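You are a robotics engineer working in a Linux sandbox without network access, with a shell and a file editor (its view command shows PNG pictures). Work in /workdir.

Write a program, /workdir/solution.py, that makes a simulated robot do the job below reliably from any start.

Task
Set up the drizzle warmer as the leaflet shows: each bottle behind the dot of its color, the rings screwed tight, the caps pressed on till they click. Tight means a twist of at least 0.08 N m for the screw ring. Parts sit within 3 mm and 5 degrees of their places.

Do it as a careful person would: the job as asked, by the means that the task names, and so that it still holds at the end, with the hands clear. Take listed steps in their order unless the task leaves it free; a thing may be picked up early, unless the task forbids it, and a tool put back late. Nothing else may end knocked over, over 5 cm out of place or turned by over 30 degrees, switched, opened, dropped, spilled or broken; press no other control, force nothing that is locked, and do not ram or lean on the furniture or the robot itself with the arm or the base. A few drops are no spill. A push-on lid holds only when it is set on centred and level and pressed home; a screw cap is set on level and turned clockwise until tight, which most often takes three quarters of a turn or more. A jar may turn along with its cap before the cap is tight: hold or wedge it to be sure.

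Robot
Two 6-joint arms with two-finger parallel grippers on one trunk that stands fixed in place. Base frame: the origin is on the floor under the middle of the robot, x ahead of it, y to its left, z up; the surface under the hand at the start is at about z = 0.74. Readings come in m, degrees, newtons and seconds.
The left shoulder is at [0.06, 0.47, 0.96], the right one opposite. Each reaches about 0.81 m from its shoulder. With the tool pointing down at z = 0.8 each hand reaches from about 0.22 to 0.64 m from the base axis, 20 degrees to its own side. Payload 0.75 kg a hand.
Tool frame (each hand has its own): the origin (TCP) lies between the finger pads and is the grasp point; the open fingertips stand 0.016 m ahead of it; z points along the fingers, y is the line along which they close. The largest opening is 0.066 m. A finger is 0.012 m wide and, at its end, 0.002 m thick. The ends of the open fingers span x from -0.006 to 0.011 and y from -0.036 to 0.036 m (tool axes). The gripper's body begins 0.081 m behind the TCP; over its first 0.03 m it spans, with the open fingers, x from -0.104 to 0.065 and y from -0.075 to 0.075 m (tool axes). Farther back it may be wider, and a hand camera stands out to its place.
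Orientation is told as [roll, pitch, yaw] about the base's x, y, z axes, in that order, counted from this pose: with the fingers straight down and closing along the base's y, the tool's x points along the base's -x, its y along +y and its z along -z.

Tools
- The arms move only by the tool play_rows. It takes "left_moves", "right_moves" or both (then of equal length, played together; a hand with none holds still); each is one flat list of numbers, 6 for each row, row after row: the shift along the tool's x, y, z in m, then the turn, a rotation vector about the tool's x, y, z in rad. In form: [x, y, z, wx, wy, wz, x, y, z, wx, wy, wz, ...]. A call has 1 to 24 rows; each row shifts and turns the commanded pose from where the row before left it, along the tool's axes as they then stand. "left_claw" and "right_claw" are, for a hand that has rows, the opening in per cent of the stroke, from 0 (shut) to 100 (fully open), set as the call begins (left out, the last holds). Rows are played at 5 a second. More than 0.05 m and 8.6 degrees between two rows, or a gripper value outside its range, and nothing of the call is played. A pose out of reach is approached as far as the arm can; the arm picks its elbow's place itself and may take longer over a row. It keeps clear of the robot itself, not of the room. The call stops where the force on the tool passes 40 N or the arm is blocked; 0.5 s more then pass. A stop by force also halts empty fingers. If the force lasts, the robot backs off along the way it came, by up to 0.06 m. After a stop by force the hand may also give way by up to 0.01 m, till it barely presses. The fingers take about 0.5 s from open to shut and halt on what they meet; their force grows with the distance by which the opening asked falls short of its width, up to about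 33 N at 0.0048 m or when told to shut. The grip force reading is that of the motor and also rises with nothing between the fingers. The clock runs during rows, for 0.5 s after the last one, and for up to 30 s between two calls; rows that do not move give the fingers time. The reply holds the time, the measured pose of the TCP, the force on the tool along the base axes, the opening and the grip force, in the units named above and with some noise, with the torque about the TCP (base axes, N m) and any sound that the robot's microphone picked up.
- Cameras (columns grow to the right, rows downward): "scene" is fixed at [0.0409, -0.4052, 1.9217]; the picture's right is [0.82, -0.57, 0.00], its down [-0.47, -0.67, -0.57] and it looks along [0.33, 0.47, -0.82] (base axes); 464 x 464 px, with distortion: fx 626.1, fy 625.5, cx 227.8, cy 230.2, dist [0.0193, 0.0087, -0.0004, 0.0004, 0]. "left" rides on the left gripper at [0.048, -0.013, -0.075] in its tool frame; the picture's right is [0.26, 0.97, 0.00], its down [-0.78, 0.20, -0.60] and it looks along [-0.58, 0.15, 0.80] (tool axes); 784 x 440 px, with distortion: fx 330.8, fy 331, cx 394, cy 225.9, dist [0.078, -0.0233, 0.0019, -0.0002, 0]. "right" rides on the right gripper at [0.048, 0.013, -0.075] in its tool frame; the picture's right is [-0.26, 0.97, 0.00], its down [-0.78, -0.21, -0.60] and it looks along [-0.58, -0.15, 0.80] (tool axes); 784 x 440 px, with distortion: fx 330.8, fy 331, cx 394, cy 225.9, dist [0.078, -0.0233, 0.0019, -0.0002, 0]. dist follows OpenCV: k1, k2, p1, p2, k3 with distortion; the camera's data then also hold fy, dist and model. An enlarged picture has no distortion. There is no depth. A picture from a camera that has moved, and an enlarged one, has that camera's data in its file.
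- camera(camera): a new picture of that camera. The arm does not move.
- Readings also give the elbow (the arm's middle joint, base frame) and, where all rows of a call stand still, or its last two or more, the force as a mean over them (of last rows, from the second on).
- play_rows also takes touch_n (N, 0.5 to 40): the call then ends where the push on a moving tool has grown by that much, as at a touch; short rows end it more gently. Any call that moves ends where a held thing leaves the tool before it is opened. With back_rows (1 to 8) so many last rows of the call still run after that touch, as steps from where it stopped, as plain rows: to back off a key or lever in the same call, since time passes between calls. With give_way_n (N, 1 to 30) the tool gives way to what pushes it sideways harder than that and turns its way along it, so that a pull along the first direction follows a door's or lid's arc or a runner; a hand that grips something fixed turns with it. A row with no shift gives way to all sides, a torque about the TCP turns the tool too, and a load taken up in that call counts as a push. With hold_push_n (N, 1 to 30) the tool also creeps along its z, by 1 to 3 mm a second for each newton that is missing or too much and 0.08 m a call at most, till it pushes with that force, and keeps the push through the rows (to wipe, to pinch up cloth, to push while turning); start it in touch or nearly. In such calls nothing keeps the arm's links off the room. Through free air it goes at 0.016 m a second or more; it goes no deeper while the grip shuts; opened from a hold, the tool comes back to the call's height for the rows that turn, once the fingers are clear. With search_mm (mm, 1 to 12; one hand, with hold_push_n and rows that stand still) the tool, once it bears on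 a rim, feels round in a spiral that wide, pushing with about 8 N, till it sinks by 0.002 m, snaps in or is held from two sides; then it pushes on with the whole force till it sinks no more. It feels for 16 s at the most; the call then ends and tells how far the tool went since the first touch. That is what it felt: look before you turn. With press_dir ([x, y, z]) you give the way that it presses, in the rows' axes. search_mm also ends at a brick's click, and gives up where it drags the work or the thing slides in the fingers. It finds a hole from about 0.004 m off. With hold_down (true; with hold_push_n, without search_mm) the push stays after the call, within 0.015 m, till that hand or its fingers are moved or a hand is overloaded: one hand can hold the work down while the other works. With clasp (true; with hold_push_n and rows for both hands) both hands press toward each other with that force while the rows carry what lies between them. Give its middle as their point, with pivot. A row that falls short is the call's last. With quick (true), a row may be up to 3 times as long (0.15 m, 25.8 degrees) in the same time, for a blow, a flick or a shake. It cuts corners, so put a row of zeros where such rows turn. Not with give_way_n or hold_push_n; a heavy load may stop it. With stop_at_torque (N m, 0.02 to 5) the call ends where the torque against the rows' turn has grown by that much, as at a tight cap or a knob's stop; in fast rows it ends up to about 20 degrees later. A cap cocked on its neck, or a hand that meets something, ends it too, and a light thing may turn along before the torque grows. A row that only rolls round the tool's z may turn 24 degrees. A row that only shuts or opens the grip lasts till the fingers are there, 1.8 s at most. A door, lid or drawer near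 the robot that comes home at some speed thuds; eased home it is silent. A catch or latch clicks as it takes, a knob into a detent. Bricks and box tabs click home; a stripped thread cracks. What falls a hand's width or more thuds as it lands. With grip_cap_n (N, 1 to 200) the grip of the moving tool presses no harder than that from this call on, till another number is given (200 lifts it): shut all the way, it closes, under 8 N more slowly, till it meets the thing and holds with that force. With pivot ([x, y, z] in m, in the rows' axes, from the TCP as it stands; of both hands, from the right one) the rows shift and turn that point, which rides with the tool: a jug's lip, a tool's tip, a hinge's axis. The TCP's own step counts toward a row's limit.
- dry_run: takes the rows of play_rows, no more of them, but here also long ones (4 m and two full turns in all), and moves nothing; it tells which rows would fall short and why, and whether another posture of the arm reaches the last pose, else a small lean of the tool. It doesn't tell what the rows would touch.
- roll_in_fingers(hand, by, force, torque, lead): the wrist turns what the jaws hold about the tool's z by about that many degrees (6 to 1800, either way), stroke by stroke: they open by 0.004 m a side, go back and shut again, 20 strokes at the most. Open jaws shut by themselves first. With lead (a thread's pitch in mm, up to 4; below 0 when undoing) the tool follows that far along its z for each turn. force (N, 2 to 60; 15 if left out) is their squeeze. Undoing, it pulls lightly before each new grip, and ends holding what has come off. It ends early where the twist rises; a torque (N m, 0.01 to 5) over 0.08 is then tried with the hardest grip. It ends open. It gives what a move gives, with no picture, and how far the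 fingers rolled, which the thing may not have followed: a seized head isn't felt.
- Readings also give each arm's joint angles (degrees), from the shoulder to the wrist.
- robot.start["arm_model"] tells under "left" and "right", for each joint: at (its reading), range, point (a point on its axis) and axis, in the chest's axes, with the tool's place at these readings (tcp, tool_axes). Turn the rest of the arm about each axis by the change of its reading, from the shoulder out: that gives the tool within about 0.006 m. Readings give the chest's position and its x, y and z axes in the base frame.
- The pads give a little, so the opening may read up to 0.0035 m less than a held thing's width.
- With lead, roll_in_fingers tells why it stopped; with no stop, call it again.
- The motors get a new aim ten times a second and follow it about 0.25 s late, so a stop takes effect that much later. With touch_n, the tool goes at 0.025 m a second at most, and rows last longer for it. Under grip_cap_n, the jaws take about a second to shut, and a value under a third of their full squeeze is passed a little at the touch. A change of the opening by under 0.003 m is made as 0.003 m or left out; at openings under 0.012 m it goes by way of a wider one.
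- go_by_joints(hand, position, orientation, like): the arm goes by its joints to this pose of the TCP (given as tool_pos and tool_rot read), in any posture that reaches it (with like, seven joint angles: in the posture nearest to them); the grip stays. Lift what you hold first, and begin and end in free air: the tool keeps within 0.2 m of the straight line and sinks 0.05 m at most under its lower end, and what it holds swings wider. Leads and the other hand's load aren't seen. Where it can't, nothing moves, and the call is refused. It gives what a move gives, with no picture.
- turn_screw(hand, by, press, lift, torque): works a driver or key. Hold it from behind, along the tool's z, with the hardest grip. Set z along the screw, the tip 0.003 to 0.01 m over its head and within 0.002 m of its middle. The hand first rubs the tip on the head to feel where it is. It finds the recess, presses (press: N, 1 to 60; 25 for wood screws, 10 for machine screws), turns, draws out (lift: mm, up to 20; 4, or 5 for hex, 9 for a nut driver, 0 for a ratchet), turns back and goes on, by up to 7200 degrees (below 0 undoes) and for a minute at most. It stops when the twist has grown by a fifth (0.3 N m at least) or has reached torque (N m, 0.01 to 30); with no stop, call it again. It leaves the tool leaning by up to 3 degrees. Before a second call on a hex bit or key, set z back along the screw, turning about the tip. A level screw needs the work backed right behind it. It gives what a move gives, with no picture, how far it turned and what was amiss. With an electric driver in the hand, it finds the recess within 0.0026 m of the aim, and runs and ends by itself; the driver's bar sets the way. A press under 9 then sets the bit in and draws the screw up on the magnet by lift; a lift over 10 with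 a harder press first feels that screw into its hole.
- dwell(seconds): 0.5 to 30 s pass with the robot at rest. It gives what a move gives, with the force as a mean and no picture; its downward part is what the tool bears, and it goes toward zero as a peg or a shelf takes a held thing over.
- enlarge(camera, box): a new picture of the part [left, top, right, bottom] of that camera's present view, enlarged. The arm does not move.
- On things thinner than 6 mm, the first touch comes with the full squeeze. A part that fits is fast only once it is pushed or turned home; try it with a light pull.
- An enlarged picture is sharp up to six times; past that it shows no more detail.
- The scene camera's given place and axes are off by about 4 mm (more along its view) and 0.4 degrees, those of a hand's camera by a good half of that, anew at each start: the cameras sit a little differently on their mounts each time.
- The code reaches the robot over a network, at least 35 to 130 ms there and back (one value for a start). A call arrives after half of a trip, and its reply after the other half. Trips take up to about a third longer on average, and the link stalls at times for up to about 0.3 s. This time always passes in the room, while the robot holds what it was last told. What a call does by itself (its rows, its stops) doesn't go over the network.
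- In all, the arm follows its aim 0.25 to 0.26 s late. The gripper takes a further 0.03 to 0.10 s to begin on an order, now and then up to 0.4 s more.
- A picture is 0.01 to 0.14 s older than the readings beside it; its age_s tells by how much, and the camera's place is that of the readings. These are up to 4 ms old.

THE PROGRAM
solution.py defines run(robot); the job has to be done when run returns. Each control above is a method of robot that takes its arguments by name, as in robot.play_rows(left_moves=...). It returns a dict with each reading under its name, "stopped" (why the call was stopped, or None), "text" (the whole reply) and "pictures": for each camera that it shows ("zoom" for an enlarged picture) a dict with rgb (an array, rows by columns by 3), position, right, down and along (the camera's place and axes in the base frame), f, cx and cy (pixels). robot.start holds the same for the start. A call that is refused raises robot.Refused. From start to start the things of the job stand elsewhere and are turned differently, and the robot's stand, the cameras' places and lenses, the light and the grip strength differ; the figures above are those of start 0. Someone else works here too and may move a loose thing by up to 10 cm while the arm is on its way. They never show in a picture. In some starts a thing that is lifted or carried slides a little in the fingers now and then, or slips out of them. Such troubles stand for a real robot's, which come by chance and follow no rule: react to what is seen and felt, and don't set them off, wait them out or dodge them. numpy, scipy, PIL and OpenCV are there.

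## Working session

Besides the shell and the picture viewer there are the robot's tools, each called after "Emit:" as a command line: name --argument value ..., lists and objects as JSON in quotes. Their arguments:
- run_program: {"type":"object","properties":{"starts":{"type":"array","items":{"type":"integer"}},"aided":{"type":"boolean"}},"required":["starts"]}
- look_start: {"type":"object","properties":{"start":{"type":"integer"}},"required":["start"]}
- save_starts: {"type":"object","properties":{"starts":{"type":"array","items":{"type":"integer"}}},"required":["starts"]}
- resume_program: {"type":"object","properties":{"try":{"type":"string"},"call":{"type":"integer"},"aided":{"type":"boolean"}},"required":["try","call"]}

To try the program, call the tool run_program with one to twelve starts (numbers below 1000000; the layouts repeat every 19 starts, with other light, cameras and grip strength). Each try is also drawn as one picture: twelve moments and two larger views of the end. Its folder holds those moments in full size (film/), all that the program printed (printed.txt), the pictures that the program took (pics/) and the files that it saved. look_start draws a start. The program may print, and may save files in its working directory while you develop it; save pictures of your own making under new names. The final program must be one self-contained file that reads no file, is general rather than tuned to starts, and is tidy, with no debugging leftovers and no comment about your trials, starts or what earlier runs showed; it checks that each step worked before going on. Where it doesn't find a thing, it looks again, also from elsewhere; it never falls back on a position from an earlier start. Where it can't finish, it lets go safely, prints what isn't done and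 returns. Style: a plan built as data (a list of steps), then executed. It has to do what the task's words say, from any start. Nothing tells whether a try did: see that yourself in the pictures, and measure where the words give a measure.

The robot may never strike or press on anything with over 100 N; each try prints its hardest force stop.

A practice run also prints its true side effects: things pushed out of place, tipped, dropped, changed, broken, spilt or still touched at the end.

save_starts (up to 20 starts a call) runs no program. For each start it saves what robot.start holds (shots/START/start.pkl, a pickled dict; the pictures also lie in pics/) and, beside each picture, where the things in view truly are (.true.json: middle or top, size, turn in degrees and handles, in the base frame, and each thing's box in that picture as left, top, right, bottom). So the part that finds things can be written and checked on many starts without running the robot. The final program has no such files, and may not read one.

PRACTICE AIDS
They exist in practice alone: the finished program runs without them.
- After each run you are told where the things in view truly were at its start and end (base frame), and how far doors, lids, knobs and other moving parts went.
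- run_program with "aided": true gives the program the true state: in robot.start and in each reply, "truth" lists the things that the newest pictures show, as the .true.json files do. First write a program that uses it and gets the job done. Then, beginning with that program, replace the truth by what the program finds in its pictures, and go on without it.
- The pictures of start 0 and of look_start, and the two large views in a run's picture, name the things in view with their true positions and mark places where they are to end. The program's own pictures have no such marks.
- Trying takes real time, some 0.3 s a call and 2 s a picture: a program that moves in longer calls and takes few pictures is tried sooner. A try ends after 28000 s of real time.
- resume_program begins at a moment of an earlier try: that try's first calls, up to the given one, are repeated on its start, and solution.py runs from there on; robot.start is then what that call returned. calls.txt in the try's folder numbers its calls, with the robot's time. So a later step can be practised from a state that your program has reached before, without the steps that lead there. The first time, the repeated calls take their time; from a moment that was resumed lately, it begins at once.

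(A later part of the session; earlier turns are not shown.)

```bash
cd /workdir && grep -n '^==' runs/075_start399/log.txt && awk '/^== 7 /,0' runs/075_start399/log.txt | cut -c1-200 | head -220
```

```text
1:== 0 look over the table call 0 t 0 cpu 1 mem 110
10:== 1 parts behind the warmer to the front call 121 t 170 cpu 53 mem 324
11:== 2 liner into the well call 121 t 170 cpu 54 mem 353
27:== 3 cover onto the liner call 178 t 229 cpu 55 mem 307
37:== 4 parts behind the bottles to the front call 216 t 268 cpu 56 mem 314
38:== 5 bottle behind dot 1 call 216 t 268 cpu 58 mem 322
47:== 6 bottle behind dot 2 call 263 t 316 cpu 59 mem 292
56:== 7 bottle behind dot 3 call 305 t 362 cpu 60 mem 279
82:== 8 bottle behind dot 4 call 383 t 444 cpu 61 mem 270
91:== 9 nozzle onto bottle 1 call 434 t 498 cpu 62 mem 265
105:== 10 nozzle onto bottle 2 call 478 t 542 cpu 64 mem 280
119:== 11 nozzle onto bottle 3 call 531 t 599 cpu 66 mem 229
136:== 12 nozzle onto bottle 4 call 584 t 656 cpu 69 mem 236
200:== 11 nozzle onto bottle 3 call 1000 t 1205 cpu 162 mem 409
214:== 11 nozzle onto bottle 3 call 1024 t 1231 cpu 164 mem 246
234:== 11 nozzle onto bottle 3 call 1088 t 1318 cpu 176 mem 297
239:== 11 nozzle onto bottle 3 call 1095 t 1328 cpu 177 mem 281
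255:== 11 nozzle onto bottle 3 call 1140 t 1384 cpu 186 mem 289
== 7 bottle behind dot 3 call 305 t 362 cpu 60 mem 279
  take bottle left [ 439.9  563.4  794.9] lean 0 pitch 0  cost 0.0 -> seat call 305
    f21 take bottle sup 0.76 sh 1.00 d [-0.4 -0.4  0.0] [ 0.0  0.0 -3.2]
    took 14.4 off [ 0.2  0.0 -0.5]
    f22 check_hold bottle sup 0.51 sh 0.87 d [-2.3  1.8 -0.6] [ 1.1  1.1 -0.2]
    f23 sight cover sup 0.85 sh 0.55 d [-1.5  0.0 -0.0] [ 0.0  0.0  0.0]
    drop miss [-4.0 -2.7 -8.6]
    drop miss [-5.5 -5.4 -6.5]
    drop miss [-3.5  1.1 -7.7]
    drop miss [-3.6 -3.1 -5.9]
    settle left [-4.7 -2.8 -5.8]
    drop miss [ -7.3  -7.8 -10.2]
    tip_in [ 12.4   5.1  13.0] [-0.8 -2.8  0.8] F [-4.0  5.3 19.3]
    lower miss [-20.7  -5.9 -60.9] F [  7.4   1.8  29.3]
    f24 check_hold bottle sup 0.34 sh 0.85 d [ 5.1  0.0  0.8] [-0.0 -2.2 -0.1]
    f25 check_hold bottle sup 0.33 sh 0.83 d [29.2  0.2 -5.9] [  0.1 -16.9  -0.6]
    f26 sight cover sup 0.74 sh 0.57 d [ 0.1 -1.7  0.0] [ 0.0  0.0 -0.0]
    drop miss [-3.3 -0.9 -9.3]
    drop miss [-3.9 -1.4 -9.0]
    drop miss [-5.0  0.2 -8.4]
    drop miss [-3.2  0.5 -7.3]
    settle left [-4.6  1.4 -7.1]
    drop miss [  6.7   0.7  15.2]
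    tip_in [ 1.7  0.1 -8.4] [-0.2 -0.6 -0.1] F [ 3.6 -1.8  5.2]
    lower miss [ 1.1  1.5  0.6] F [ 3.1 -1.1  5.0]
    lower miss [ 0.2  1.4  1.2] F [ 2.7 -1.5  4.7]
== 8 bottle behind dot 4 call 383 t 444 cpu 61 mem 270
  take bottle left [ 308.0  580.2  794.8] lean 0 pitch 7  cost 0.2 -> seat call 383
    f27 take bottle sup 0.70 sh 0.99 d [-0.0 -0.2 -0.2] [ 0.0  0.0 -2.4]
    took 22.2 off [-0.4  0.0 -0.7]
    f28 check_hold bottle sup 0.75 sh 0.92 d [ 1.3  0.3  0.5] [-0.0 -0.8  0.4]
    f29 sight cover sup 0.74 sh 0.17 d [-1.1  0.9  0.0] [ 0.0  0.0 -1.6]
    settle left [-0.1 -1.0  0.5]
    tip_in [ 1.4 -0.1 -7.0] [ 0.0 -0.3 -0.2] F [-13.4   7.0  -0.2]
    lower miss [-3.4  2.7 -1.6] F [ 3.4 -0.9  9.0]
== 9 nozzle onto bottle 1 call 434 t 498 cpu 62 mem 265
  take nozzle left [ 312.6  139.5  756.3] lean 0 pitch 0  cost 0.0 -> seat call 434
    f30 take nozzle sup 0.64 sh 1.00 d [-0.9  0.2  0.1] [ 0.0  0.0  0.0]
    took 18.4 off [ 0.4  0.0 -0.1]
    f31 check_hold nozzle sup 0.86 sh 0.80 d [-0.8  0.2  0.7] [ 0.3  0.2  0.0]
    f32 sight_top neck sup 0.88 sh 0.98 d [-2.2 -0.5  0.0] [ 0.0  0.0  0.0]
    set_on [ 0.8  0.7 -6.3] F [ 2.5  0.4  5.5]
    f33 check_hold nozzle sup 0.86 sh 0.78 d [-0.1 -0.0  0.6] [ 0.1  0.6  0.0]
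    f34 look_over bottle sup 0.58 sh 0.48 d [ 0.8 -0.3 -0.7] [-0.1  0.0 -0.0]
    f35 look_over bottle sup 0.75 sh 0.48 d [-0.7 -0.1 -0.1] [ 0.0  0.0 -0.4]
    f36 look_over bottle sup 0.70 sh 0.47 d [ 0.1  0.0 -0.0] [-0.0  0.0 -0.0]
    f37 look_over bottle sup 0.68 sh 0.48 d [-0.0 -0.0 -0.1] [ 0.0  0.0 -0.1]
    f38 look_over nozzle sup 0.65 sh 1.00 d [ 0.8 -0.3 -0.5] [-0.5  0.8 -0.0]
    yaw 1.5 of -91.7
== 10 nozzle onto bottle 2 call 478 t 542 cpu 64 mem 280
  take nozzle left [367.7 -89.1 756.2] lean 0 pitch 22  cost 2.5 -> seat call 478
    f39 take nozzle sup 0.64 sh 1.00 d [-1.7  1.0  0.2] [ 0.0  0.0  0.0]
    took 18.7 off [ 0.2  0.0 -0.8]
    f40 check_hold nozzle sup 0.89 sh 0.79 d [-0.1 -0.0  0.5] [ 0.1  0.2 -0.0]
    f41 sight_top neck sup 0.80 sh 1.00 d [-2.7 -0.8 -0.0] [ 0.0  0.0  0.0]
    set_on [-0.1 -0.0 -6.5] F [ 1.9 -1.1  3.8]
    f42 check_hold nozzle sup 0.88 sh 0.76 d [-0.3  0.2  0.4] [ 0.5  0.6  0.0]
    f43 look_over bottle sup 0.61 sh 0.48 d [ 0.4 -0.4 -0.6] [-0.1  0.0 -0.9]
    f44 look_over bottle sup 0.72 sh 0.48 d [-0.2  0.1 -0.3] [-0.0 -0.0  1.1]
    f45 look_over bottle sup 0.66 sh 0.47 d [ 0.1  0.4 -0.1] [-0.0  0.0 -0.4]
    f46 look_over bottle sup 0.67 sh 0.32 d [ 0.3  0.1 -0.3] [ 0.0 -0.0 -0.1]
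    f47 look_over nozzle sup 0.62 sh 1.00 d [ 0.4 -0.4 -0.6] [-0.4  0.4  0.0]
    yaw 0.6 of -91.7
== 11 nozzle onto bottle 3 call 531 t 599 cpu 66 mem 229
  take nozzle left [ 636.5  341.2  756.5] lean 0 pitch 7  cost 4.2 -> seat call 531
    f48 take nozzle sup 0.66 sh 1.00 d [-1.0 -0.4  0.2] [ 0.0  0.0  0.0]
    took 18.7 off [ 0.3  0.0 -0.5]
    f49 check_hold nozzle sup 0.93 sh 0.78 d [-0.8  0.3  0.7] [ 0.0 -0.6  0.0]
    f50 sight_top neck sup 0.36 sh 1.00 d [ 1.9  1.2  0.0] [ 0.0  0.0  0.0]
    settle left [-0.9  0.0 -0.7]
    set_on [ 0.1 -0.2 -6.5] F [ 2.7 -1.9  4.7]
    f51 check_hold nozzle sup 0.88 sh 0.79 d [-0.1  0.0  0.5] [-0.1 -0.5  0.0]
    ! 569 left  heard: thud
    f52 look_over bottle sup 0.38 sh 0.49 d [ 0.3  1.3 -0.4] [-0.2  0.2  0.1]
    f53 look_over bottle sup 0.34 sh 0.47 d [-0.1 -0.2 -0.1] [-0.0 -0.0 -0.9]
    f54 look_over bottle sup 0.40 sh 0.49 d [-0.2 -0.2  0.1] [ 0.0  0.0  2.5]
    f55 look_over bottle sup 0.44 sh 0.43 d [-0.2  0.1 -0.0] [-0.0  0.0  1.3]
    f56 look_over nozzle sup 0.29 sh 0.90 d [-0.5 -0.4 -1.8] [-0.3  1.0  0.0]
    yaw 2.3 of -91.7
nozzle onto bottle 3: the nozzle does not sit as it should
== 12 nozzle onto bottle 4 call 584 t 656 cpu 69 mem 236
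    find nozzle []
    f57 sightings nozzle sup 0.33 sh 1.00 d [-0.3 -1.6 -0.2] [ 1.0  2.0 -0.0]
    find nozzle [(0.64, 105)]
    find nozzle []
    f58 sightings nozzle sup 0.00 sh 0.00 d [ 0.0  0.0  0.0] [ 0.0  0.0  0.0]
    find nozzle [(0.48, 0)]
    find nozzle []
    f59 sightings nozzle sup 0.45 sh 0.65 d [-0.6 -3.3  0.6] [-4.8  5.9  0.0]
    find nozzle [(0.42, 0)]
  inspect nozzle [ 548.0  252.0  876.8] False [ 548.0  252.0  876.8] lean 1
    find nozzle [(0.61, 105), (0.46, 105), (0.46, 105)]
    find nozzle [(0.44, 105)]
    f60 sightings nozzle sup 0.00 sh 0.00 d [ 0.0  0.0  0.0] [ 0.0  0.0  0.0]
    find nozzle [(0.49, 105)]
    find nozzle [(0.7, 105)]
    find nozzle [(0.45, 105)]
    f61 sightings nozzle sup 0.00 sh 0.00 d [ 0.0  0.0  0.0] [ 0.0  0.0  0.0]
    find nozzle [(0.57, 105)]
  inspect nozzle [ 633.4  139.4  747.9] False [ 548.0  252.0  876.8] lean 1
    find nozzle [(0.44, 0)]
    f62 sightings nozzle sup 0.00 sh 0.00 d [ 0.0  0.0  0.0] [ 0.0  0.0  0.0]
    find nozzle [(0.66, 105)]
    find nozzle [(0.63, 105)]
    find nozzle [(0.5, 105)]
    f63 sightings nozzle sup 0.00 sh 0.00 d [ 0.0  0.0  0.0] [ 0.0  0.0  0.0]
    find nozzle [(0.48, 105)]
  inspect nozzle [ 461.1  301.6  747.8] False [ 548.0  252.0  876.8] lean 1
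    find nozzle [(0.41, 105)]
    f64 sightings nozzle sup 0.00 sh 0.00 d [ 0.0  0.0  0.0] [ 0.0  0.0  0.0]
    find nozzle [(0.44, 105)]
    find nozzle [(0.42, 105)]
    f65 sightings nozzle sup 0.49 sh 0.45 d [ 7.6 -0.8 -0.7] [-4.0 -8.1 -0.0]
    find nozzle [(0.39, 105)]
    find nozzle []
    f66 sightings nozzle sup 0.32 sh 1.00 d [ 1.4 -1.6 -0.8] [-1.4 -0.9 -0.0]
    find nozzle [(0.56, 105)]
  inspect nozzle [ 653.0  156.9  747.8] False [ 548.0  252.0  876.8] lean 1
    find nozzle [(0.38, 105)]
    f67 sightings nozzle sup 0.00 sh 0.00 d [ 0.0  0.0  0.0] [ 0.0  0.0  0.0]
    find nozzle []
  inspect nozzle [ 566.3 -361.6  747.9] False [ 548.0  252.0  876.8] lean 1
    find nozzle [(0.55, 105)]
    f68 sightings nozzle sup 0.00 sh 0.00 d [ 0.0  0.0  0.0] [ 0.0  0.0  0.0]
    find nozzle []
  inspect nozzle [ 389.5  250.3  747.8] True [ 400.8  243.4  747.9] lean 105
  take nozzle right [ 582.3 -103.6  756.5] lean 0 pitch 22  cost 6.7 -> [ 340.0   56.3  740.0] call 914
    f69 take nozzle sup 0.75 sh 1.00 d [-0.2 -1.1  0.5] [ 0.0  0.0  0.0]
    took 18.7 off [ 0.6  0.0 -0.5]
    f70 check_hold nozzle sup 0.90 sh 0.80 d [-0.0  0.1 -0.1] [-0.0 -0.4  0.0]
  take nozzle left [ 340.0   56.3  756.5] lean 0 pitch 7  cost 0.2 -> seat call 948
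    f71 take nozzle sup 0.75 sh 1.00 d [-0.5  1.8  0.3] [ 0.0  0.0  0.0]
    took 18.6 off [ 0.5  0.0  0.2]
    f72 check_hold nozzle sup 0.91 sh 0.77 d [-0.5  0.3  0.6] [ 0.0 -0.2  0.0]
    f73 sight_top neck sup 0.86 sh 1.00 d [ 1.6 -0.9  0.0] [ 0.0  0.0  0.0]
    settle left [-0.2 -0.4 -0.7]
    set_on [ 0.2  0.0 -6.0] F [ 2.3 -1.8  4.6]
    f74 check_hold nozzle sup 0.90 sh 0.77 d [-0.2  0.1  0.6] [ 0.1  0.1  0.0]
    f75 look_over bottle sup 0.62 sh 0.48 d [ 0.6 -0.4 -0.4] [ 0.0  0.1  0.6]
    f76 look_over bottle sup 0.60 sh 0.46 d [-0.2 -0.3 -0.1] [ 0.0 -0.0  0.4]
    f77 look_over bottle sup 0.75 sh 0.48 d [ 0.2  0.1 -0.4] [ 0.0 -0.0 -0.5]
    f78 look_over bottle sup 0.67 sh 0.46 d [ 0.0 -0.2 -0.2] [ 0.0 -0.0 -0.7]
    f79 look_over nozzle sup 0.62 sh 1.00 d [ 0.7 -0.8 -0.2] [-0.6 -0.1  0.0]
    yaw 0.4 of -91.7
== 11 nozzle onto bottle 3 call 1000 t 1205 cpu 162 mem 409
  take nozzle left [ 400.8  243.4  747.9] lean 105 pitch -105  cost 23.1 -> [ 318.3  117.4  752.1] call 1000
    f80 take nozzle sup 0.52 sh 1.00 d [-0.9  1.8  0.0] [ 0.0  0.0  3.4]
    drop miss [-1.9  4.4 -6.7]
    drop miss [-0.7  2.4 -6.9]
    drop miss [-3.4  5.8 -6.3]
    drop miss [-2.8 -0.4 -6.3]
    settle left [-2.8 -0.4 -6.3]
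    ! 1020 left stopped (left hand): the force on the tool passed its limit at 41 N (the readings are from
    drop miss [ -3.9   5.6 -16.7]
    settle left [ -3.9   5.6 -16.7]
    lower miss [ -4.9   6.2 -17.1] F [ 4.0 -2.6 -3.6]
    opening 31.0
nozzle onto bottle 3: the fingers did not get down beside the nozzle
== 11 nozzle onto bottle 3 call 1024 t 1231 cpu 164 mem 246
    find nozzle [(0.55, 105)]
    f81 sightings nozzle sup 0.00 sh 0.00 d [ 0.0  0.0  0.0] [ 0.0  0.0  0.0]
    find nozzle []
    find nozzle [(0.51, 105)]
    f82 sightings nozzle sup 0.00 sh 0.00 d [ 0.0  0.0  0.0] [ 0.0  0.0  0.0]
    find nozzle []
    find nozzle [(0.5, 105)]
    f83 sightings nozzle sup 0.00 sh 0.00 d [ 0.0  0.0  0.0] [ 0.0  0.0  0.0]
    find nozzle []
  inspect nozzle [ 398.9  245.1  747.9] True [ 401.9  279.2  747.9] lean 105
  take nozzle left [ 401.9  279.2  747.9] lean 105 pitch -52  cost 21.0 -> seat call 1069
    f84 take nozzle sup 0.48 sh 0.87 d [ 3.1  0.6  0.1] [-0.0  0.0 -6.1]
    drop miss [ -5.5   5.7 -10.2]
    drop miss [-6.3  3.3 -9.8]
    drop miss [-5.7  3.6 -9.7]
    ! 1085 left stopped (left hand): the force on the tool passed its limit at 40 N (the readings are from
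    drop miss [ -5.7   4.5 -10.6]
    opening 31.0
nozzle onto bottle 3: the left arm does not get where it should
== 11 nozzle onto bottle 3 call 1088 t 1318 cpu 176 mem 297
  take nozzle left [ 405.0  281.4  748.0] lean 105 pitch -98  cost 23.9 -> [ 411.3  215.5  752.1] call 1088
    f85 take nozzle sup 0.50 sh 1.00 d [-2.3 -6.2 -0.0] [-0.0  0.0 -9.7]
    opening 31.0
nozzle onto bottle 3: the nozzle is not where it was
== 11 nozzle onto bottle 3 call 1095 t 1328 cpu 177 mem 281
    find nozzle [(0.52, 105)]
    f86 sightings nozzle sup 0.00 sh 0.00 d [ 0.0  0.0  0.0] [ 0.0  0.0  0.0]
    find nozzle []
    find nozzle [(0.5, 105)]
    f87 sightings nozzle sup 0.00 sh 0.00 d [ 0.0  0.0  0.0] [ 0.0  0.0  0.0]
    find nozzle []
  inspect nozzle [ 405.0  281.4  748.0] True [ 430.9  275.9  747.7] lean 105
  take nozzle left [ 430.9  275.9  747.7] lean 105 pitch -112  cost 24.5 -> [ 318.3  117.4  752.1] call 1124
    f88 take nozzle sup 0.51 sh 1.00 d [-3.1  0.7  0.0] [-0.0  0.0 -6.4]
    drop miss [-2.0  3.4 -7.8]
    drop miss [-0.5  1.4 -7.4]
    ! 1137 left stopped (left hand): the force on the tool passed its limit at 43 N (the readings are from
    drop miss [-3.9  2.7 -8.4]
    opening 30.7
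nozzle onto bottle 3: the left arm does not get where it should
== 11 nozzle onto bottle 3 call 1140 t 1384 cpu 186 mem 289
  take nozzle left [ 427.4  274.9  747.7] lean 105 pitch 120  cost 24.5 -> [ 366.7  257.6  752.1] call 1140
    f89 take nozzle sup 0.48 sh 1.00 d [ 3.2  8.1  0.0] [  0.0   0.0 -10.0]
    opening 30.7
nozzle onto bottle 3: the nozzle is not where it was
Not done: nozzle onto bottle 3; ring screwed tight on bottle 1; ring screwed tight on bottle 2; ring screwed tight on bottle 3; ring screwed tight on bottle 4; cap pressed onto bottle 1; cap pressed o
calls 1149 clock 1398.2 real 1540
```

```bash
cd /workdir && cat src/70_job.py
```

```text
# ---------------------------------------------------------------------------------------------
# The steps of the job
# ---------------------------------------------------------------------------------------------

SEATS = {"cover": [(0, COVER_SEAT)], "bottle": [(x, BOTTLE_SEAT) for x in SLOT_X],
         "cap": [(x, BOTTLE_SEAT + CAP_SEAT) for x in SLOT_X], "ring": [(x, BOTTLE_SEAT + RING_SEAT) for x in SLOT_X]}
LINER_TOP, NECK_TOP, NOZZLE_TOP = LINER_SEAT + 46 * MM, BOTTLE.height, NOZZLE_SEAT + NOZZLE.height
PROBE_MOUTH = flat(PROBE_HOLE[0] * MM, PROBE_HOLE[1] * MM, WARMER_TOP)
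NECK, SPOUT = Shape(*BOTTLE.lofts[1:]), Shape(*NOZZLE.lofts[1:])
MOUTH = Shape(Loft([(20, 8), (50, 8)], at=PROBE_HOLE), WARMER.lofts[2])
# Where to aim, in mm along and across the hand, when an insertion has missed.
FEELING_ROUND = [(0, 0), (0, 0), (1.2, 0), (-1.2, 0), (0, 1.2)]
PECKS = [[(0, 0), (2.5, 0), (-2.5, 0)], [(0, 2.2), (0, -2.2), (0, 0)], [(5, 0), (-5, 0), (2.5, 2.5)],
         [(-2.5, -2.5), (2.5, -2.5), (-2.5, 2.5)]]
# How far a boxy part is pushed into its first corner (mm, along and across), try by try.
CORNER_PUSHES = [(1.2, 2), (2.2, 2.5), (1.2, 2), (0.4, 3), (3, 2)]
BOTTLE_PUSHES = [(1.5, 1.5), (1.5, 1.5), (2.5, 2.5), (0.7, 0.7)]
RING_GRIP, SNUG, TIGHT, HARDEST_PUSH = 17, 0.066, 0.11, 34
SWING_STEP, SLOW_STEP, BOTTLE_PLAY = np.array([5, 3, 7]) * DEG
LOOSE_TURNING, FULL_TURNING, MOST_TURNING = np.array([850, 1150, 2000]) * DEG


def raised(pose, height):
    return pose @ frame(Z * height)


def hover(world, arm, pose):
    """Holds the part above a pose, so that the camera sees past it to what lies there."""
    tool = arm.load.tool_for(pose)
    step = -tool[:3, :3] @ [18 * MM, 0, 30 * MM]
    world.travel(arm, shifted(tool, np.r_[step[:2], max(step[2], 28 * MM)]))


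def tip_in(arm, rim, half, tilts, way, push, deep, end):
    """Brings a boxy part into (way 1) or over (way -1) a rim: one corner first, then the rest.

    `rim` is the part's pose with its foot level with the rim; the other arguments are in mm and degrees.
    At the end of the arm's reach the part keeps some of its tilt.
    """
    load, sides = arm.load, np.sign((arm.shoulder - rim[:3, 3]) @ rim[:3, :2])
    corner = np.r_[sides * half, 0] * MM
    pitch, roll = rim[:3, 1] * sides[0] * tilts[0] * DEG, -rim[:3, 0] * sides[1] * tilts[1] * DEG

    def tool(spin, toward_corner, height):
        step = np.r_[sides * way * toward_corner, height] * MM
        return load.tool_for(shifted(swung(rim, apply(rim, corner), spin), rim[:3, :3] @ step))

    top = tool(pitch + roll, -3, 16)
    level = next((spin for spin in np.outer(np.arange(6) / 10, roll)
                  if arm.readings_for(tool(spin, 0, -end))[1] < SHOULDER_STOP), 0.6 * roll)
    arm.settle(tool(pitch + roll, -3, 3), top, apply(load.hold, corner), MM)
    arm.drop(tool(pitch + roll, -3, -deep), top)
    arm.through([tool(spin, np.array(push), -deep) for spin in (pitch + roll, roll, level)])
    arm.through([tool(level, 0, -end)], 4 * MM)


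def set_on(arm, pose, deep, aim):
    """Lowers a round part onto a pose, off it by `aim`, and `deep` beyond it."""
    forward = -unit(arm.here[:3, 0] * [1, 1, 0])
    goal = shifted(arm.load.tool_for(pose), np.dot(aim, [forward, np.cross(Z, forward)]) * MM)
    top = shifted(goal, Z * 14 * MM)
    arm.settle(shifted(goal, Z * 3 * MM), top, arm.load.hold[:3, 3])
    arm.drop(shifted(goal, -Z * deep), top)


def press_home(arm, goal):
    """Presses straight down, harder and harder, until a click is heard or the tool slips."""
    before = arm.clicks
    for _ in range(26):
        miss = difference(goal, arm.here)
        free = arm.play([nudged(arm.aim, np.r_[0.7 * miss[:2], -3 * MM, 0.5 * miss[3:]])])
        if arm.clicks > before or not free or arm.push > HARDEST_PUSH or max(miss[2], norm(miss[:2])) > 4 * MM:
            break


def sunk(turned):
    """How far a ring has gone down its thread after being turned that far."""
    return np.minimum(turned / FULL_TURNING, 1) * (RING_START - RING_SEAT)


def short_of(arm, seat):
    """How far the held part is above its seat."""
    return arm.load.thing.pose[2, 3] - seat[2, 3]


def seated(arm, seat, slack=2.5 * MM):
    """Whether the held part has come down to its seat without giving way between the fingers."""
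    if short_of(arm, seat) < slack:
        with contextlib.suppress(Setback):
            check_hold(arm)
    thing = arm.load.thing
    return short_of(arm, seat) < slack and lean_of(thing.pose) < min((slack + MM) / thing.kind.shape.radius, 6 * DEG)


def sits_on(thing, seat):
    """Whether a part stands upright on a seat."""
    shape, gap = thing.kind.shape, thing.pose - seat
    rise = abs(apply(gap, shape.surface[:, [0]] * X)[:, 2]).max()
    return rise < (4 if shape.long else 3) * MM and norm(gap[:2, 3]) < 8 * MM and lean_of(thing.pose) < 5 * DEG


def check_seat(thing, fit):
    """Counts a part as loose again unless the fit shows it on its seat."""
    seat, thing.pose, thing.lost = thing.pose, fit.pose, fit.support < SEEN * thing.kind.sure
    if thing.lost or not sits_on(thing, seat):
        thing.placed, thing.lost = False, thing.lost or thing.kind.shape.long
        raise Setback(f"the {thing.kind.name} does not sit as it should")
    thing.pose = seat


class Job:
    def __init__(self, robot):
        self.world = World(robot)
        self.stacks = [{} for _ in SLOT_X]
        self.turned = [0.0 for _ in SLOT_X]

    @property
    def clicks(self):
        return sum(arm.clicks for arm in self.world.arms)

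    def one(self, name):
        thing = self.world.all(name)[0]
        if thing.lost:
            self.world.find_again(thing)
        return thing

    def loose(self, name):
        return [thing for thing in self.world.all(name) if not thing.placed]

    def in_place(self, name, place):
        """Whether a part is at its place on the warmer already: it may have slipped there, or been doubted wrongly."""
        thing = self.world.all(name)[0]
        thing.seat = self.one("warmer").pose @ place
        if sits_on(self.one(name), thing.seat):
            thing.pose, thing.placed = thing.seat, True
        return thing.placed

    def solids(self, but=()):
        """What may hide some of the warmer and its contents."""
        held = [arm.load.thing for arm in self.world.arms if arm.load]
        return [thing.solid for thing in self.world.things
                if (thing.placed and thing.kind.name != "liner" or thing in held) and thing not in but]

    def finish(self, arm, seat, slot=None):
        """Lets go of a part that has reached its seat."""
        thing = arm.load.thing
        let_go(arm)
        thing.pose, thing.placed = seat, True
        if slot is not None:
            self.stacks[slot][thing.kind.name] = thing
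        return thing

    # -- looking

    def survey(self):
        world = self.world
        views = world.photograph()
        world.take_stock(views)
        for kind in KINDS.values():
            world.things += [Thing(kind, flat(0.4, 0.2, TABLE), 0) for _ in range(kind.count - len(world.all(kind.name)))]
        world.things = [thing for thing in world.things if len(thing.kind.holds) or thing.kind.name == "warmer"
                        or thing.support > thing.kind.sure]
        for thing in sorted(world.things, key=lambda thing: -thing.support):
            if thing.support < thing.kind.sure or thing.kind.name == "cap" and lean_of(thing.pose) > 45 * DEG:
                world.find_again(thing)
        world.match_colours(views)

    def sight(self, thing, view):
        """Fits the warmer or its cover to a view; returns whether it is where it was."""
        fit = Fit(thing.kind.shape, thing.pose, [view], on_table(thing, 1.5), self.solids([thing]))
        if fit.support > 0.8 * thing.kind.sure:
            self.world.relocate(thing, fit.pose)
        return fit.support > 0.8 * thing.kind.sure

    def sight_from_beside(self, arm, name, pose, offset):
        """Holds the part beside the pose that it is to come to, and looks at it and at what it goes onto."""
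        world, thing = self.world, self.one(name)
        hiders = self.solids([thing, arm.load.thing])
        for goal in world.stand_offs(arm, pose, offset, thing, hiders)[:5:2]:
            world.travel(arm, goal)
            view = arm.look()
            check_hold(arm, view if arm.load.thing.kind.shape.long else None)
            if self.sight(thing, view):
                return thing.pose
        self.one("warmer").lost = True
        raise Setback(f"the {name} is not where it was")

    def sight_top(self, slot, view):
        """Finds the top of a bottle, or of the nozzle on it, and returns the bottle's pose."""
        stack = self.stacks[slot]
        own = stack.get("nozzle", stack["bottle"])
        shape = SPOUT if "ring" in stack else NOZZLE if "nozzle" in stack else NECK
        fit = Fit(shape, own.pose, [view], freedoms((1.5, 1.5, 0.2)), self.solids([own, stack["bottle"]]))
        if fit.support < SEEN * own.kind.sure:
            self.one("warmer").lost = True
            raise Setback(f"the top of bottle {slot + 1} is not where it was")
        step = (fit.pose - own.pose)[:3, 3] * [1, 1, 0]
        for thing in stack.values():
            thing.pose = shifted(thing.pose, step)
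        return stack["bottle"].pose

    def aim_at_top(self, arm, slot, level):
        """Looks at the held part and the bottle's top in one picture; returns the bottle's pose."""
        over = raised(self.stacks[slot]["bottle"].pose, level)
        hover(self.world, arm, over)
        view = arm.look(np.vstack([arm.load.thing.points, over[:3, 3] - Z * 15 * MM]), 16 * MM)
        check_hold(arm, view)
        return self.sight_top(slot, view)

    def look_over(self, slot):
        """Looks at a bottle from three sides; returns the fit of every part of its stack, and its yaw."""
        world, stack = self.world, self.stacks[slot]
        bottle, solids = stack["bottle"], self.solids(stack.values()) + [self.one("warmer").solid]
        views = world.examine(apply(bottle.pose, Z * (RING_SEAT + 8 * MM)), 0.04, 3, world.arms[:1])
        fits = {}
        for name, thing in stack.items():
            freedom = freedoms((1.5, 1.5, 1), (0.5, 0.5, 4)) if thing is bottle else freedoms((1.5, 1.5, 3), (2, 2, 0))
            others = solids + [other.solid for other in stack.values() if other is not thing]
            fits[name] = Fit(thing.kind.shape, thing.pose, views, freedom, others)
            if thing is bottle:
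                singles = [Fit(BOTTLE, fits[name].pose, [view], freedoms((0.6, 0.6, 0.6), (0, 0, 3)), others) for view in views]
        yaws = [wrap(yaw_of(fit.pose) - yaw_of(self.one("cover").pose), np.pi / 2) for fit in (fits["bottle"], *singles)]
        return fits, float(np.median(yaws))

    # -- liner, cover and bottles

    def aim_at_warmer(self, arm, level):
        """Looks at the held part and the warmer from beside it, then brings the part over it."""
        warmer = self.sight_from_beside(arm, "warmer", raised(self.one("warmer").pose, level), np.array([-0.11, 0, 0.08]))
        self.world.travel(arm, shifted(arm.load.tool_for(raised(warmer, level)), Z * 0.035))
        return warmer

    def leave_in_well(self, arm, seat):
        """Lets go of the liner or the cover and looks whether it has stayed level on its seat."""
        thing = self.finish(arm, seat)
        freedom = freedoms((1, 1, 2), (0.5, 1.5, 0.3), seat[:3, :3])
        check_seat(thing, Fit(thing.kind.shape, seat, [arm.look()], freedom))

    def put_liner(self):
        world = self.world
        if self.in_place("liner", frame(Z * LINER_SEAT)):
            return
        above_seat = raised(self.one("warmer").pose, LINER_SEAT + 12 * MM)
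        arm = bring(world, world.all("liner"), above_seat, 0.04, world.all("warmer"))
        for push in CORNER_PUSHES:
            warmer = self.aim_at_warmer(arm, WARMER_TOP)
            rim, seat = raised(warmer, WARMER_TOP), raised(warmer, LINER_SEAT)
            tip_in(arm, rim, (115, 25), (2.5, 10), 1, push, 5, 12)
            tips = apply(arm.load.tool_for(seat), [FINGERTIP + side * Y * STROKE / 2 for side in (1, -1)])
            early = max(TABLE + WARMER_TOP + 2 * MM - tips[:, 2].min(), 0)
            if short_of(arm, rim) < -4 * MM:
                arm.lower(arm.load.tool_for(raised(seat, early or -2 * MM)), arm.load.hold[:3, 3], 6 * MM, 8 * MM)
            if seated(arm, seat, early + 2.5 * MM):
                self.leave_in_well(arm, seat)
                return
            arm.lift(0.05)
        raise Setback("the liner does not go into the well")

    def put_cover(self):
        world = self.world
        if self.in_place("cover", frame(Z * COVER_SEAT)):
            return
        arm = bring(world, world.all("cover"), raised(self.one("warmer").pose, COVER_SEAT), 0.03, world.all("liner"))
        for push in CORNER_PUSHES:
            warmer = self.aim_at_warmer(arm, LINER_TOP)
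            seat = raised(warmer, COVER_SEAT)
            tip_in(arm, raised(warmer, LINER_TOP), (116, 26), (2, 9), -1, push, 5, 7)
            arm.lower(arm.load.tool_for(raised(seat, -4 * MM)), arm.load.hold[:3, 3], 6 * MM, 8 * MM)
            if seated(arm, seat, 2 * MM):
                self.leave_in_well(arm, seat)
                return
            arm.lift(0.03)
        raise Setback("the cover does not go onto the liner")

    def bottle_seat(self, slot):
        return self.one("cover").pose @ flat(SLOT_X[slot] * MM, 0, BOTTLE_SEAT - COVER_SEAT)

    def clear_parts(self, *coming):
        """Brings forward the small parts that could not be reached once the `coming` ones are in place."""
        world, warmer = self.world, self.one("warmer").pose
        later = [Thing(KINDS[name], warmer @ flat(x * MM, 0, level)) for name in coming for x, level in SEATS[name]]
        world.find_lost()
        for name in ("nozzle", "ring", "cap", "thermometer"):
            for thing in self.loose(name):
                move = world.clearing_move(thing, later)
                if move and np.isfinite(move.cost):
                    take(world, move)
                    set_down(world, move.arm)

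    def put_bottle(self, slot):
        world = self.world
        self.one("warmer")
        bottles = [bottle for bottle in world.all("bottle") if bottle.slot == slot]
        arm = bring(world, bottles, self.bottle_seat(slot), 0.06)
        depth = COVER_SEAT + COVER.height - BOTTLE_SEAT
        for push in BOTTLE_PUSHES:
            self.sight_from_beside(arm, "cover", raised(self.bottle_seat(slot), depth), Z * 0.03)
            seat = self.bottle_seat(slot)
            world.travel(arm, arm.load.tool_for(raised(seat, depth + 0.028)))
            tip_in(arm, raised(seat, depth), (18, 18), (7, 7), 1, push, 4, 12)
            if short_of(arm, seat) < depth - 7 * MM:
                arm.lower(arm.load.tool_for(raised(seat, 4 * MM)), arm.load.hold[:3, 3], 14 * MM, 10 * MM)
            arm.lower(arm.load.tool_for(raised(seat, -2 * MM)), arm.load.hold[:3, 3], 6 * MM, 6 * MM)
            if short_of(arm, seat) < 2.5 * MM:
                self.finish(arm, seat, slot)
                return
            arm.lift(0.03)
        raise Setback(f"bottle {slot + 1} does not go into its hole")

    # -- nozzles, rings and caps

    def bring_to_bottle(self, name, slot, level):
        """Takes up a loose part for a bottle; one that sits badly on that bottle comes first."""
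        self.one("warmer")
        stack = self.stacks[slot]
        parts = [stack.pop(name)] if name in stack else self.loose(name)
        return bring(self.world, parts, raised(stack["bottle"].pose, level), 0.045, list(stack.values()))

    def put_nozzle(self, slot):
        arm = self.bring_to_bottle("nozzle", slot, NOZZLE_SEAT)
        for aim in FEELING_ROUND:
            bottle = self.aim_at_top(arm, slot, NECK_TOP)
            seat = raised(bottle, NOZZLE_SEAT)
            set_on(arm, raised(bottle, NECK_TOP), 7 * MM, aim)
            if short_of(arm, seat) < 4.5 * MM:
                arm.slide(-Z * 4 * MM)
            if seated(arm, seat, 4 * MM):
                check_seat(self.finish(arm, seat, slot), self.look_over(slot)[0]["nozzle"])
                return
            arm.lift(0.02)
        raise Setback(f"no nozzle goes onto bottle {slot + 1}")

    def put_ring(self, slot):
        stack, back = self.stacks[slot], BOTTLE_PLAY
        if "ring" not in stack:
            self.lay_ring(slot)
        for _ in range(3):
            self.screw_ring(slot, back)
            fits, yaw = self.look_over(slot)
            if fits["ring"].pose[2, 3] > stack["ring"].pose[2, 3] + 2.2 * MM:
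                raise Setback(f"the ring of bottle {slot + 1} has stuck on its way down")
            if abs(yaw) < 3.5 * DEG:
                return
            back = np.clip(back - 0.8 * yaw, 0.4 * BOTTLE_PLAY, 1.6 * BOTTLE_PLAY)
        print(f"Bottle {slot + 1} may not stand quite square in its hole.")

    def lay_ring(self, slot):
        arm = self.bring_to_bottle("ring", slot, RING_START)
        for aim in FEELING_ROUND:
            bottle = self.aim_at_top(arm, slot, NOZZLE_TOP)
            seat = raised(bottle, RING_START)
            set_on(arm, raised(bottle, NOZZLE_TOP), 28 * MM, aim)
            arm.lower(arm.load.tool_for(raised(seat, -2 * MM)), arm.load.hold[:3, 3], 4 * MM, 3 * MM)
            if short_of(arm, seat) < 9 * MM:
                self.finish(arm, seat, slot)
                return
            arm.lift(0.045)
        raise Setback(f"no ring goes onto bottle {slot + 1}")

    def swing(self, slot):
        """Tool poses round a bottle's ring, in clockwise order, at the least pitch that leaves room to turn."""
        arm, stack = self.world.arms[0], self.stacks[slot]
        centre = apply(stack["bottle"].pose, Z * (RING_START + RING.height / 2))
        terrain = self.world.terrain(list(stack.values()))
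        yaws = heading(centre - arm.shoulder) - np.arange(-30, 31) * SWING_STEP
        options = []
        for pitch in np.arange(0, 46, PITCH_STEP) * DEG:
            poses = np.array([hand_pose(centre, yaw, pitch) for yaw in yaws])
            poses = poses @ frame(-(FINGERTIP - 4 * MM * Z) if pitch else -(FINGERTIP - 5 * MM * Z) * Z)
            runs, _ = ndimage.label(pose_costs(arm, poses, opening_for(2 * RING.radius), terrain, Z * 0.02) < 6 + 3 * pitch)
            if runs.any():
                longest = poses[runs == np.bincount(runs[runs > 0]).argmax()]
                options.append((min(len(longest), 24) - pitch / DEG / 3, longest))
        if not options:
            raise Setback(f"the hand cannot turn round bottle {slot + 1}")
        return max(options, key=lambda option: option[0])[1]

    def reach_ring(self, slot):
        """Brings the open fingers down round a ring; returns the swing that begins there."""
        arm, stack = self.world.arms[0], self.stacks[slot]
        arm.grip(opening_for(2 * RING.radius))
        self.one("warmer")
        poses = self.swing(slot)
        self.world.travel(arm, shifted(poses[0], Z * 0.07))
        before = stack["bottle"].pose
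        step = (self.sight_top(slot, arm.look(stack["nozzle"].points, 14 * MM)) - before)[:3, 3]
        first = shifted(poses[0], step - Z * sunk(self.turned[slot]))
        arm.settle(first, shifted(first, Z * 0.02), FINGERTIP, 0.8 * MM)
        arm.rest()
        return [shifted(pose, step) for pose in poses]

    def turn_through(self, poses, step=ROW_SPIN, **options):
        """Turns the hand round a ring; returns False if the turn was cut short."""
        arm = self.world.arms[0]
        if poses[0][2, 2] < -0.999:
            arm.spin(sum(wrap(yaw_of(a) - yaw_of(b)) for a, b in zip([arm.here, *poses], poses)), step, **options)
        else:
            arm.follow([arm.readings_for(pose) for pose in poses], **options)
        return not arm.reply["stopped"]

    def turn_by(self, slot, angle, **options):
        """Turns the hand slowly about a bottle's axis."""
        arm, axis = self.world.arms[0], self.stacks[slot]["bottle"].middle
        shares = np.linspace(0, 1, int(abs(angle) / SLOW_STEP) + 2)[1:]
        return self.turn_through([swung(arm.here, axis, Z * angle * share) for share in shares], SLOW_STEP, **options)

    def hold_ring(self, slot):
        arm = self.world.arms[0]
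        arm.grip(0, RING_GRIP * np.clip(1 + (self.turned[slot] - FULL_TURNING) / (2 * np.pi), 1, 2), rows=6)
        if abs(arm.opening - 2 * RING.radius) > 4 * MM:
            raise Setback(f"the fingers did not close on the ring of bottle {slot + 1}")

    def release_ring(self):
        self.world.arms[0].grip(opening_for(2 * RING.radius), rows=2)

    def stroke(self, slot, poses, idle, proving):
        """Turns the held ring through some poses; returns False as soon as it resists."""
        arm = self.world.arms[0]
        for first in range(0, len(poses), 14):
            late = self.turned[slot] + first * SWING_STEP > LOOSE_TURNING
            free = self.turn_through(poses[first:first + 14], SLOW_STEP if late or proving else 15 * DEG,
                                     stop_at_torque=SNUG if late and not proving else TIGHT)
            if not free or arm.twist > idle + TIGHT:
                arm.rest()
                return False
        return True

    def screw_ring(self, slot, back):
        """Turns a ring until it resists two strokes running; the bottle, dragged along, is then turned back."""
        arm, stack = self.world.arms[0], self.stacks[slot]
        poses = self.reach_ring(slot)
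        self.turn_by(slot, -SWING_STEP)
        idle, resisted, most = arm.twist, False, self.turned[slot] + MOST_TURNING
        while self.turned[slot] < most:
            depths = sunk(self.turned[slot] + np.arange(len(poses)) * SWING_STEP)
            path = [shifted(pose, -Z * depth) for pose, depth in zip(poses, depths)]
            for tolerance in (0.8 * MM, 1.5 * MM):
                if norm(arm.miss(path[1], FINGERTIP)) > tolerance:
                    arm.slide(0.7 * arm.miss(path[1], FINGERTIP))
            self.hold_ring(slot)
            if not resisted:
                arm.slide(-Z * (depths[-1] - depths[0]), [1])
            free = self.stroke(slot, path[2:10] if resisted else path[2:], idle, resisted)
            reached = int(np.argmin([abs(wrap(yaw_of(pose) - yaw_of(arm.here))) for pose in poses]))
            self.release_ring()
            if resisted and not free:
                self.hold_ring(slot)
                self.turn_by(slot, back)
                self.release_ring()
                arm.lift(0.065)
                stack["ring"].pose = raised(stack["bottle"].pose, RING_SEAT)
                return
            self.turn_through([shifted(pose, -Z * depths[reached]) for pose in poses[max(reached, 2):0:-1]])
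            self.turned[slot] += max((reached - 1) * SWING_STEP, 20 * DEG)
            resisted = not free
        raise Setback(f"the ring of bottle {slot + 1} does not come tight")

    def put_cap(self, slot):
        """Only the click tells that a cap is on; without one it is pushed from above, from one side after another."""
        stack, before = self.stacks[slot], self.clicks
        if "cap" not in stack:
            self.lay_cap(slot)
        for _ in range(3):
            if self.clicks > before:
                break
            fit = self.look_over(slot)[0]["cap"]
            if fit.support < SEEN * stack["cap"].kind.sure:
                check_seat(stack.pop("cap"), fit)
            self.push_cap(slot, fit.pose)
        if self.clicks == before:
            raise Setback(f"the cap of bottle {slot + 1} does not click")

    def lay_cap(self, slot):
        """Sets a cap on a nozzle and presses it down."""
        arm = self.bring_to_bottle("cap", slot, CAP_SEAT)
        for aim in FEELING_ROUND:
            bottle = self.aim_at_top(arm, slot, NOZZLE_TOP)
            seat = raised(bottle, CAP_SEAT)
            set_on(arm, raised(bottle, NOZZLE_TOP), 5 * MM, aim)
            if short_of(arm, raised(bottle, NOZZLE_TOP)) < -2 * MM:
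                press_home(arm, arm.load.tool_for(seat))
                self.finish(arm, seat, slot)
                return
            arm.lift(0.02)
        raise Setback(f"no cap goes onto bottle {slot + 1}")

    def push_cap(self, slot, pose):
        """Pushes on a cap with the lower corner of the shut fingers, provided that it comes down on its middle."""
        world, arm = self.world, self.world.arms[0]
        crown, corner = apply(pose, Z * CAP.height), FINGERTIP + X * 4.5 * MM
        poses = np.array([hand_pose(crown, heading(crown - arm.shoulder) + yaw * DEG, pitch * DEG) @ frame(-corner)
                          for yaw in range(-60, 61, 15) for pitch in np.arange(1, 7) * PITCH_STEP])
        costs = pose_costs(arm, poses, 0, world.terrain(list(self.stacks[slot].values())), Z * 0.035)
        if not np.isfinite(costs.min()):
            raise Setback(f"the fingers cannot reach the cap of bottle {slot + 1}")
        goal = poses[costs.argmin()]
        top = shifted(goal, Z * 15 * MM)
        arm.shunned.append(goal)
        arm.grip(0, rows=3)
        world.travel(arm, shifted(goal, Z * 30 * MM))
        arm.settle(shifted(goal, Z * 5 * MM), top, corner, MM)
        arm.drop(goal, top)
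        if norm(arm.miss(goal, corner)[:2]) < 2.5 * MM:
            press_home(arm, goal)
        arm.rest()
        arm.lift(30 * MM)

    # -- thermometer

    def aim_at_hole(self, arm):
        """Looks at the held thermometer and at its hole; returns the pose of the hole's mouth."""
        warmer = self.sight_from_beside(arm, "warmer", self.one("warmer").pose @ PROBE_MOUTH, Z * 0.02)
        view = arm.look((warmer @ PROBE_MOUTH)[:3, 3], 20 * MM)
        fit = Fit(MOUTH, warmer, [view], freedoms((1, 1, 0.2)), self.solids())
        mouth = (fit.pose if fit.support > 0.6 else warmer) @ PROBE_MOUTH
        self.world.travel(arm, arm.load.tool_for(raised(mouth, 0.02)))
        return mouth

    def put_thermometer(self):
        """Where the hand has no room to take it all the way down, the stem slides the last bit by itself."""
        world, depth, probes = self.world, WARMER_TOP - PROBE_SEAT, self.world.all("thermometer")
        if self.in_place("thermometer", raised(PROBE_MOUTH, -depth)):
            return
        for early in np.array([0, 8, 16]) * MM:
            goal = raised(self.one("warmer").pose @ PROBE_MOUTH, early - depth)
            if Choices(world.arms, probes[0].kind, goal, world.terrain(probes), 0.045 - early).cost.min() < 8:
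                break
        arm = bring(world, probes, goal, 0.045 - early)
        for aims in PECKS:
            mouth = self.aim_at_hole(arm)
            seat = raised(mouth, -depth)
            for aim in aims:
                set_on(arm, mouth, 6 * MM, aim)
                if short_of(arm, mouth) < -2.2 * MM:
                    arm.lower(arm.load.tool_for(raised(seat, early or -3 * MM)), arm.load.hold[:3, 3], 6 * MM, 6 * MM)
                    break
                arm.lift(0.012)
                check_hold(arm)
            if seated(arm, seat, early + 2.5 * MM):
                probe = self.finish(arm, seat)
                views = world.examine(probe.middle + Z * 0.02, 0.04)
                check_seat(probe, Fit(PROBE, seat, views, freedoms((1, 1, 3), (2, 2, 0)), self.solids([probe])))
                return
            arm.lift(0.02 - short_of(arm, mouth))
        raise Setback("the thermometer does not go into its hole")
```

```bash
cd /workdir && cat exp/sh.py; python exp/sh.py 075_start399 21 22 23 24 25 26 27 28 29; sed -n 305,385p runs/075_start399/calls.txt | cut -c1-200
```

```text
import sys,glob
exec(open('/workdir/exp/dev.py').read())
# sh.py RUN n n .. RUN n ..   (RUN contains '_')
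ims=[]
for a in sys.argv[1:]:
    if '_' in a: run='/workdir/runs/'+a;continue
    fs=sorted(glob.glob(run+'/pics/%03d_*.png'%int(a[1:]))) if a[0]=='p' else sorted(glob.glob(run+'/f%03d_*.jpg'%int(a)))
    for f in fs: ims.append(cv2.resize(cv2.imread(f)[...,::-1],None,fx=.75,fy=.75,interpolation=cv2.INTER_AREA))
sheet(ims,1780)
305 361.7 s play_rows
306 362.6 s play_rows
307 364.2 s go_by_joints
308 365.3 s dwell
309 365.4 s enlarge
310 366.4 s go_by_joints
311 367.2 s go_by_joints
312 368.0 s go_by_joints
313 368.9 s go_by_joints
314 369.7 s go_by_joints
315 370.6 s go_by_joints
316 372.2 s play_rows
317 373.4 s play_rows
318 375.9 s play_rows
319 378.0 s go_by_joints
320 379.4 s play_rows
321 380.5 s dwell
322 380.6 s camera
323 381.7 s dwell
324 381.8 s enlarge
325 383.3 s play_rows
326 384.6 s go_by_joints
327 385.8 s play_rows
328 386.9 s go_by_joints
329 387.8 s go_by_joints
330 388.6 s go_by_joints
331 389.4 s go_by_joints
332 390.3 s go_by_joints
333 391.1 s go_by_joints
334 392.0 s go_by_joints
335 392.8 s go_by_joints
336 393.6 s go_by_joints
337 394.5 s go_by_joints
338 395.3 s go_by_joints
339 396.2 s go_by_joints
340 397.0 s go_by_joints
341 397.9 s go_by_joints
342 398.7 s go_by_joints
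343 401.1 s play_rows
344 403.1 s play_rows
345 404.1 s play_rows
346 405.1 s play_rows
347 406.7 s play_rows
348 408.2 s play_rows
349 409.5 s go_by_joints
350 410.9 s play_rows
351 412.0 s dwell
352 412.1 s camera
353 413.2 s dwell
354 413.3 s enlarge
355 414.8 s play_rows
356 416.0 s go_by_joints
357 417.2 s play_rows
358 418.5 s go_by_joints
359 419.3 s go_by_joints
360 420.1 s go_by_joints
361 421.0 s go_by_joints
362 421.8 s go_by_joints
363 422.6 s go_by_joints
364 423.5 s go_by_joints
365 424.3 s go_by_joints
366 425.1 s go_by_joints
367 426.0 s go_by_joints
368 426.8 s go_by_joints
369 427.7 s go_by_joints
370 428.5 s go_by_joints
371 429.4 s go_by_joints
372 430.2 s go_by_joints
373 432.6 s play_rows
374 434.0 s play_rows
375 435.0 s play_rows
376 436.0 s play_rows
377 437.0 s play_rows
378 438.0 s play_rows
379 439.0 s play_rows
380 440.0 s play_rows
381 440.8 s go_by_joints
382 442.0 s play_rows
383 443.6 s play_rows
384 444.5 s play_rows
385 446.9 s go_by_joints
```

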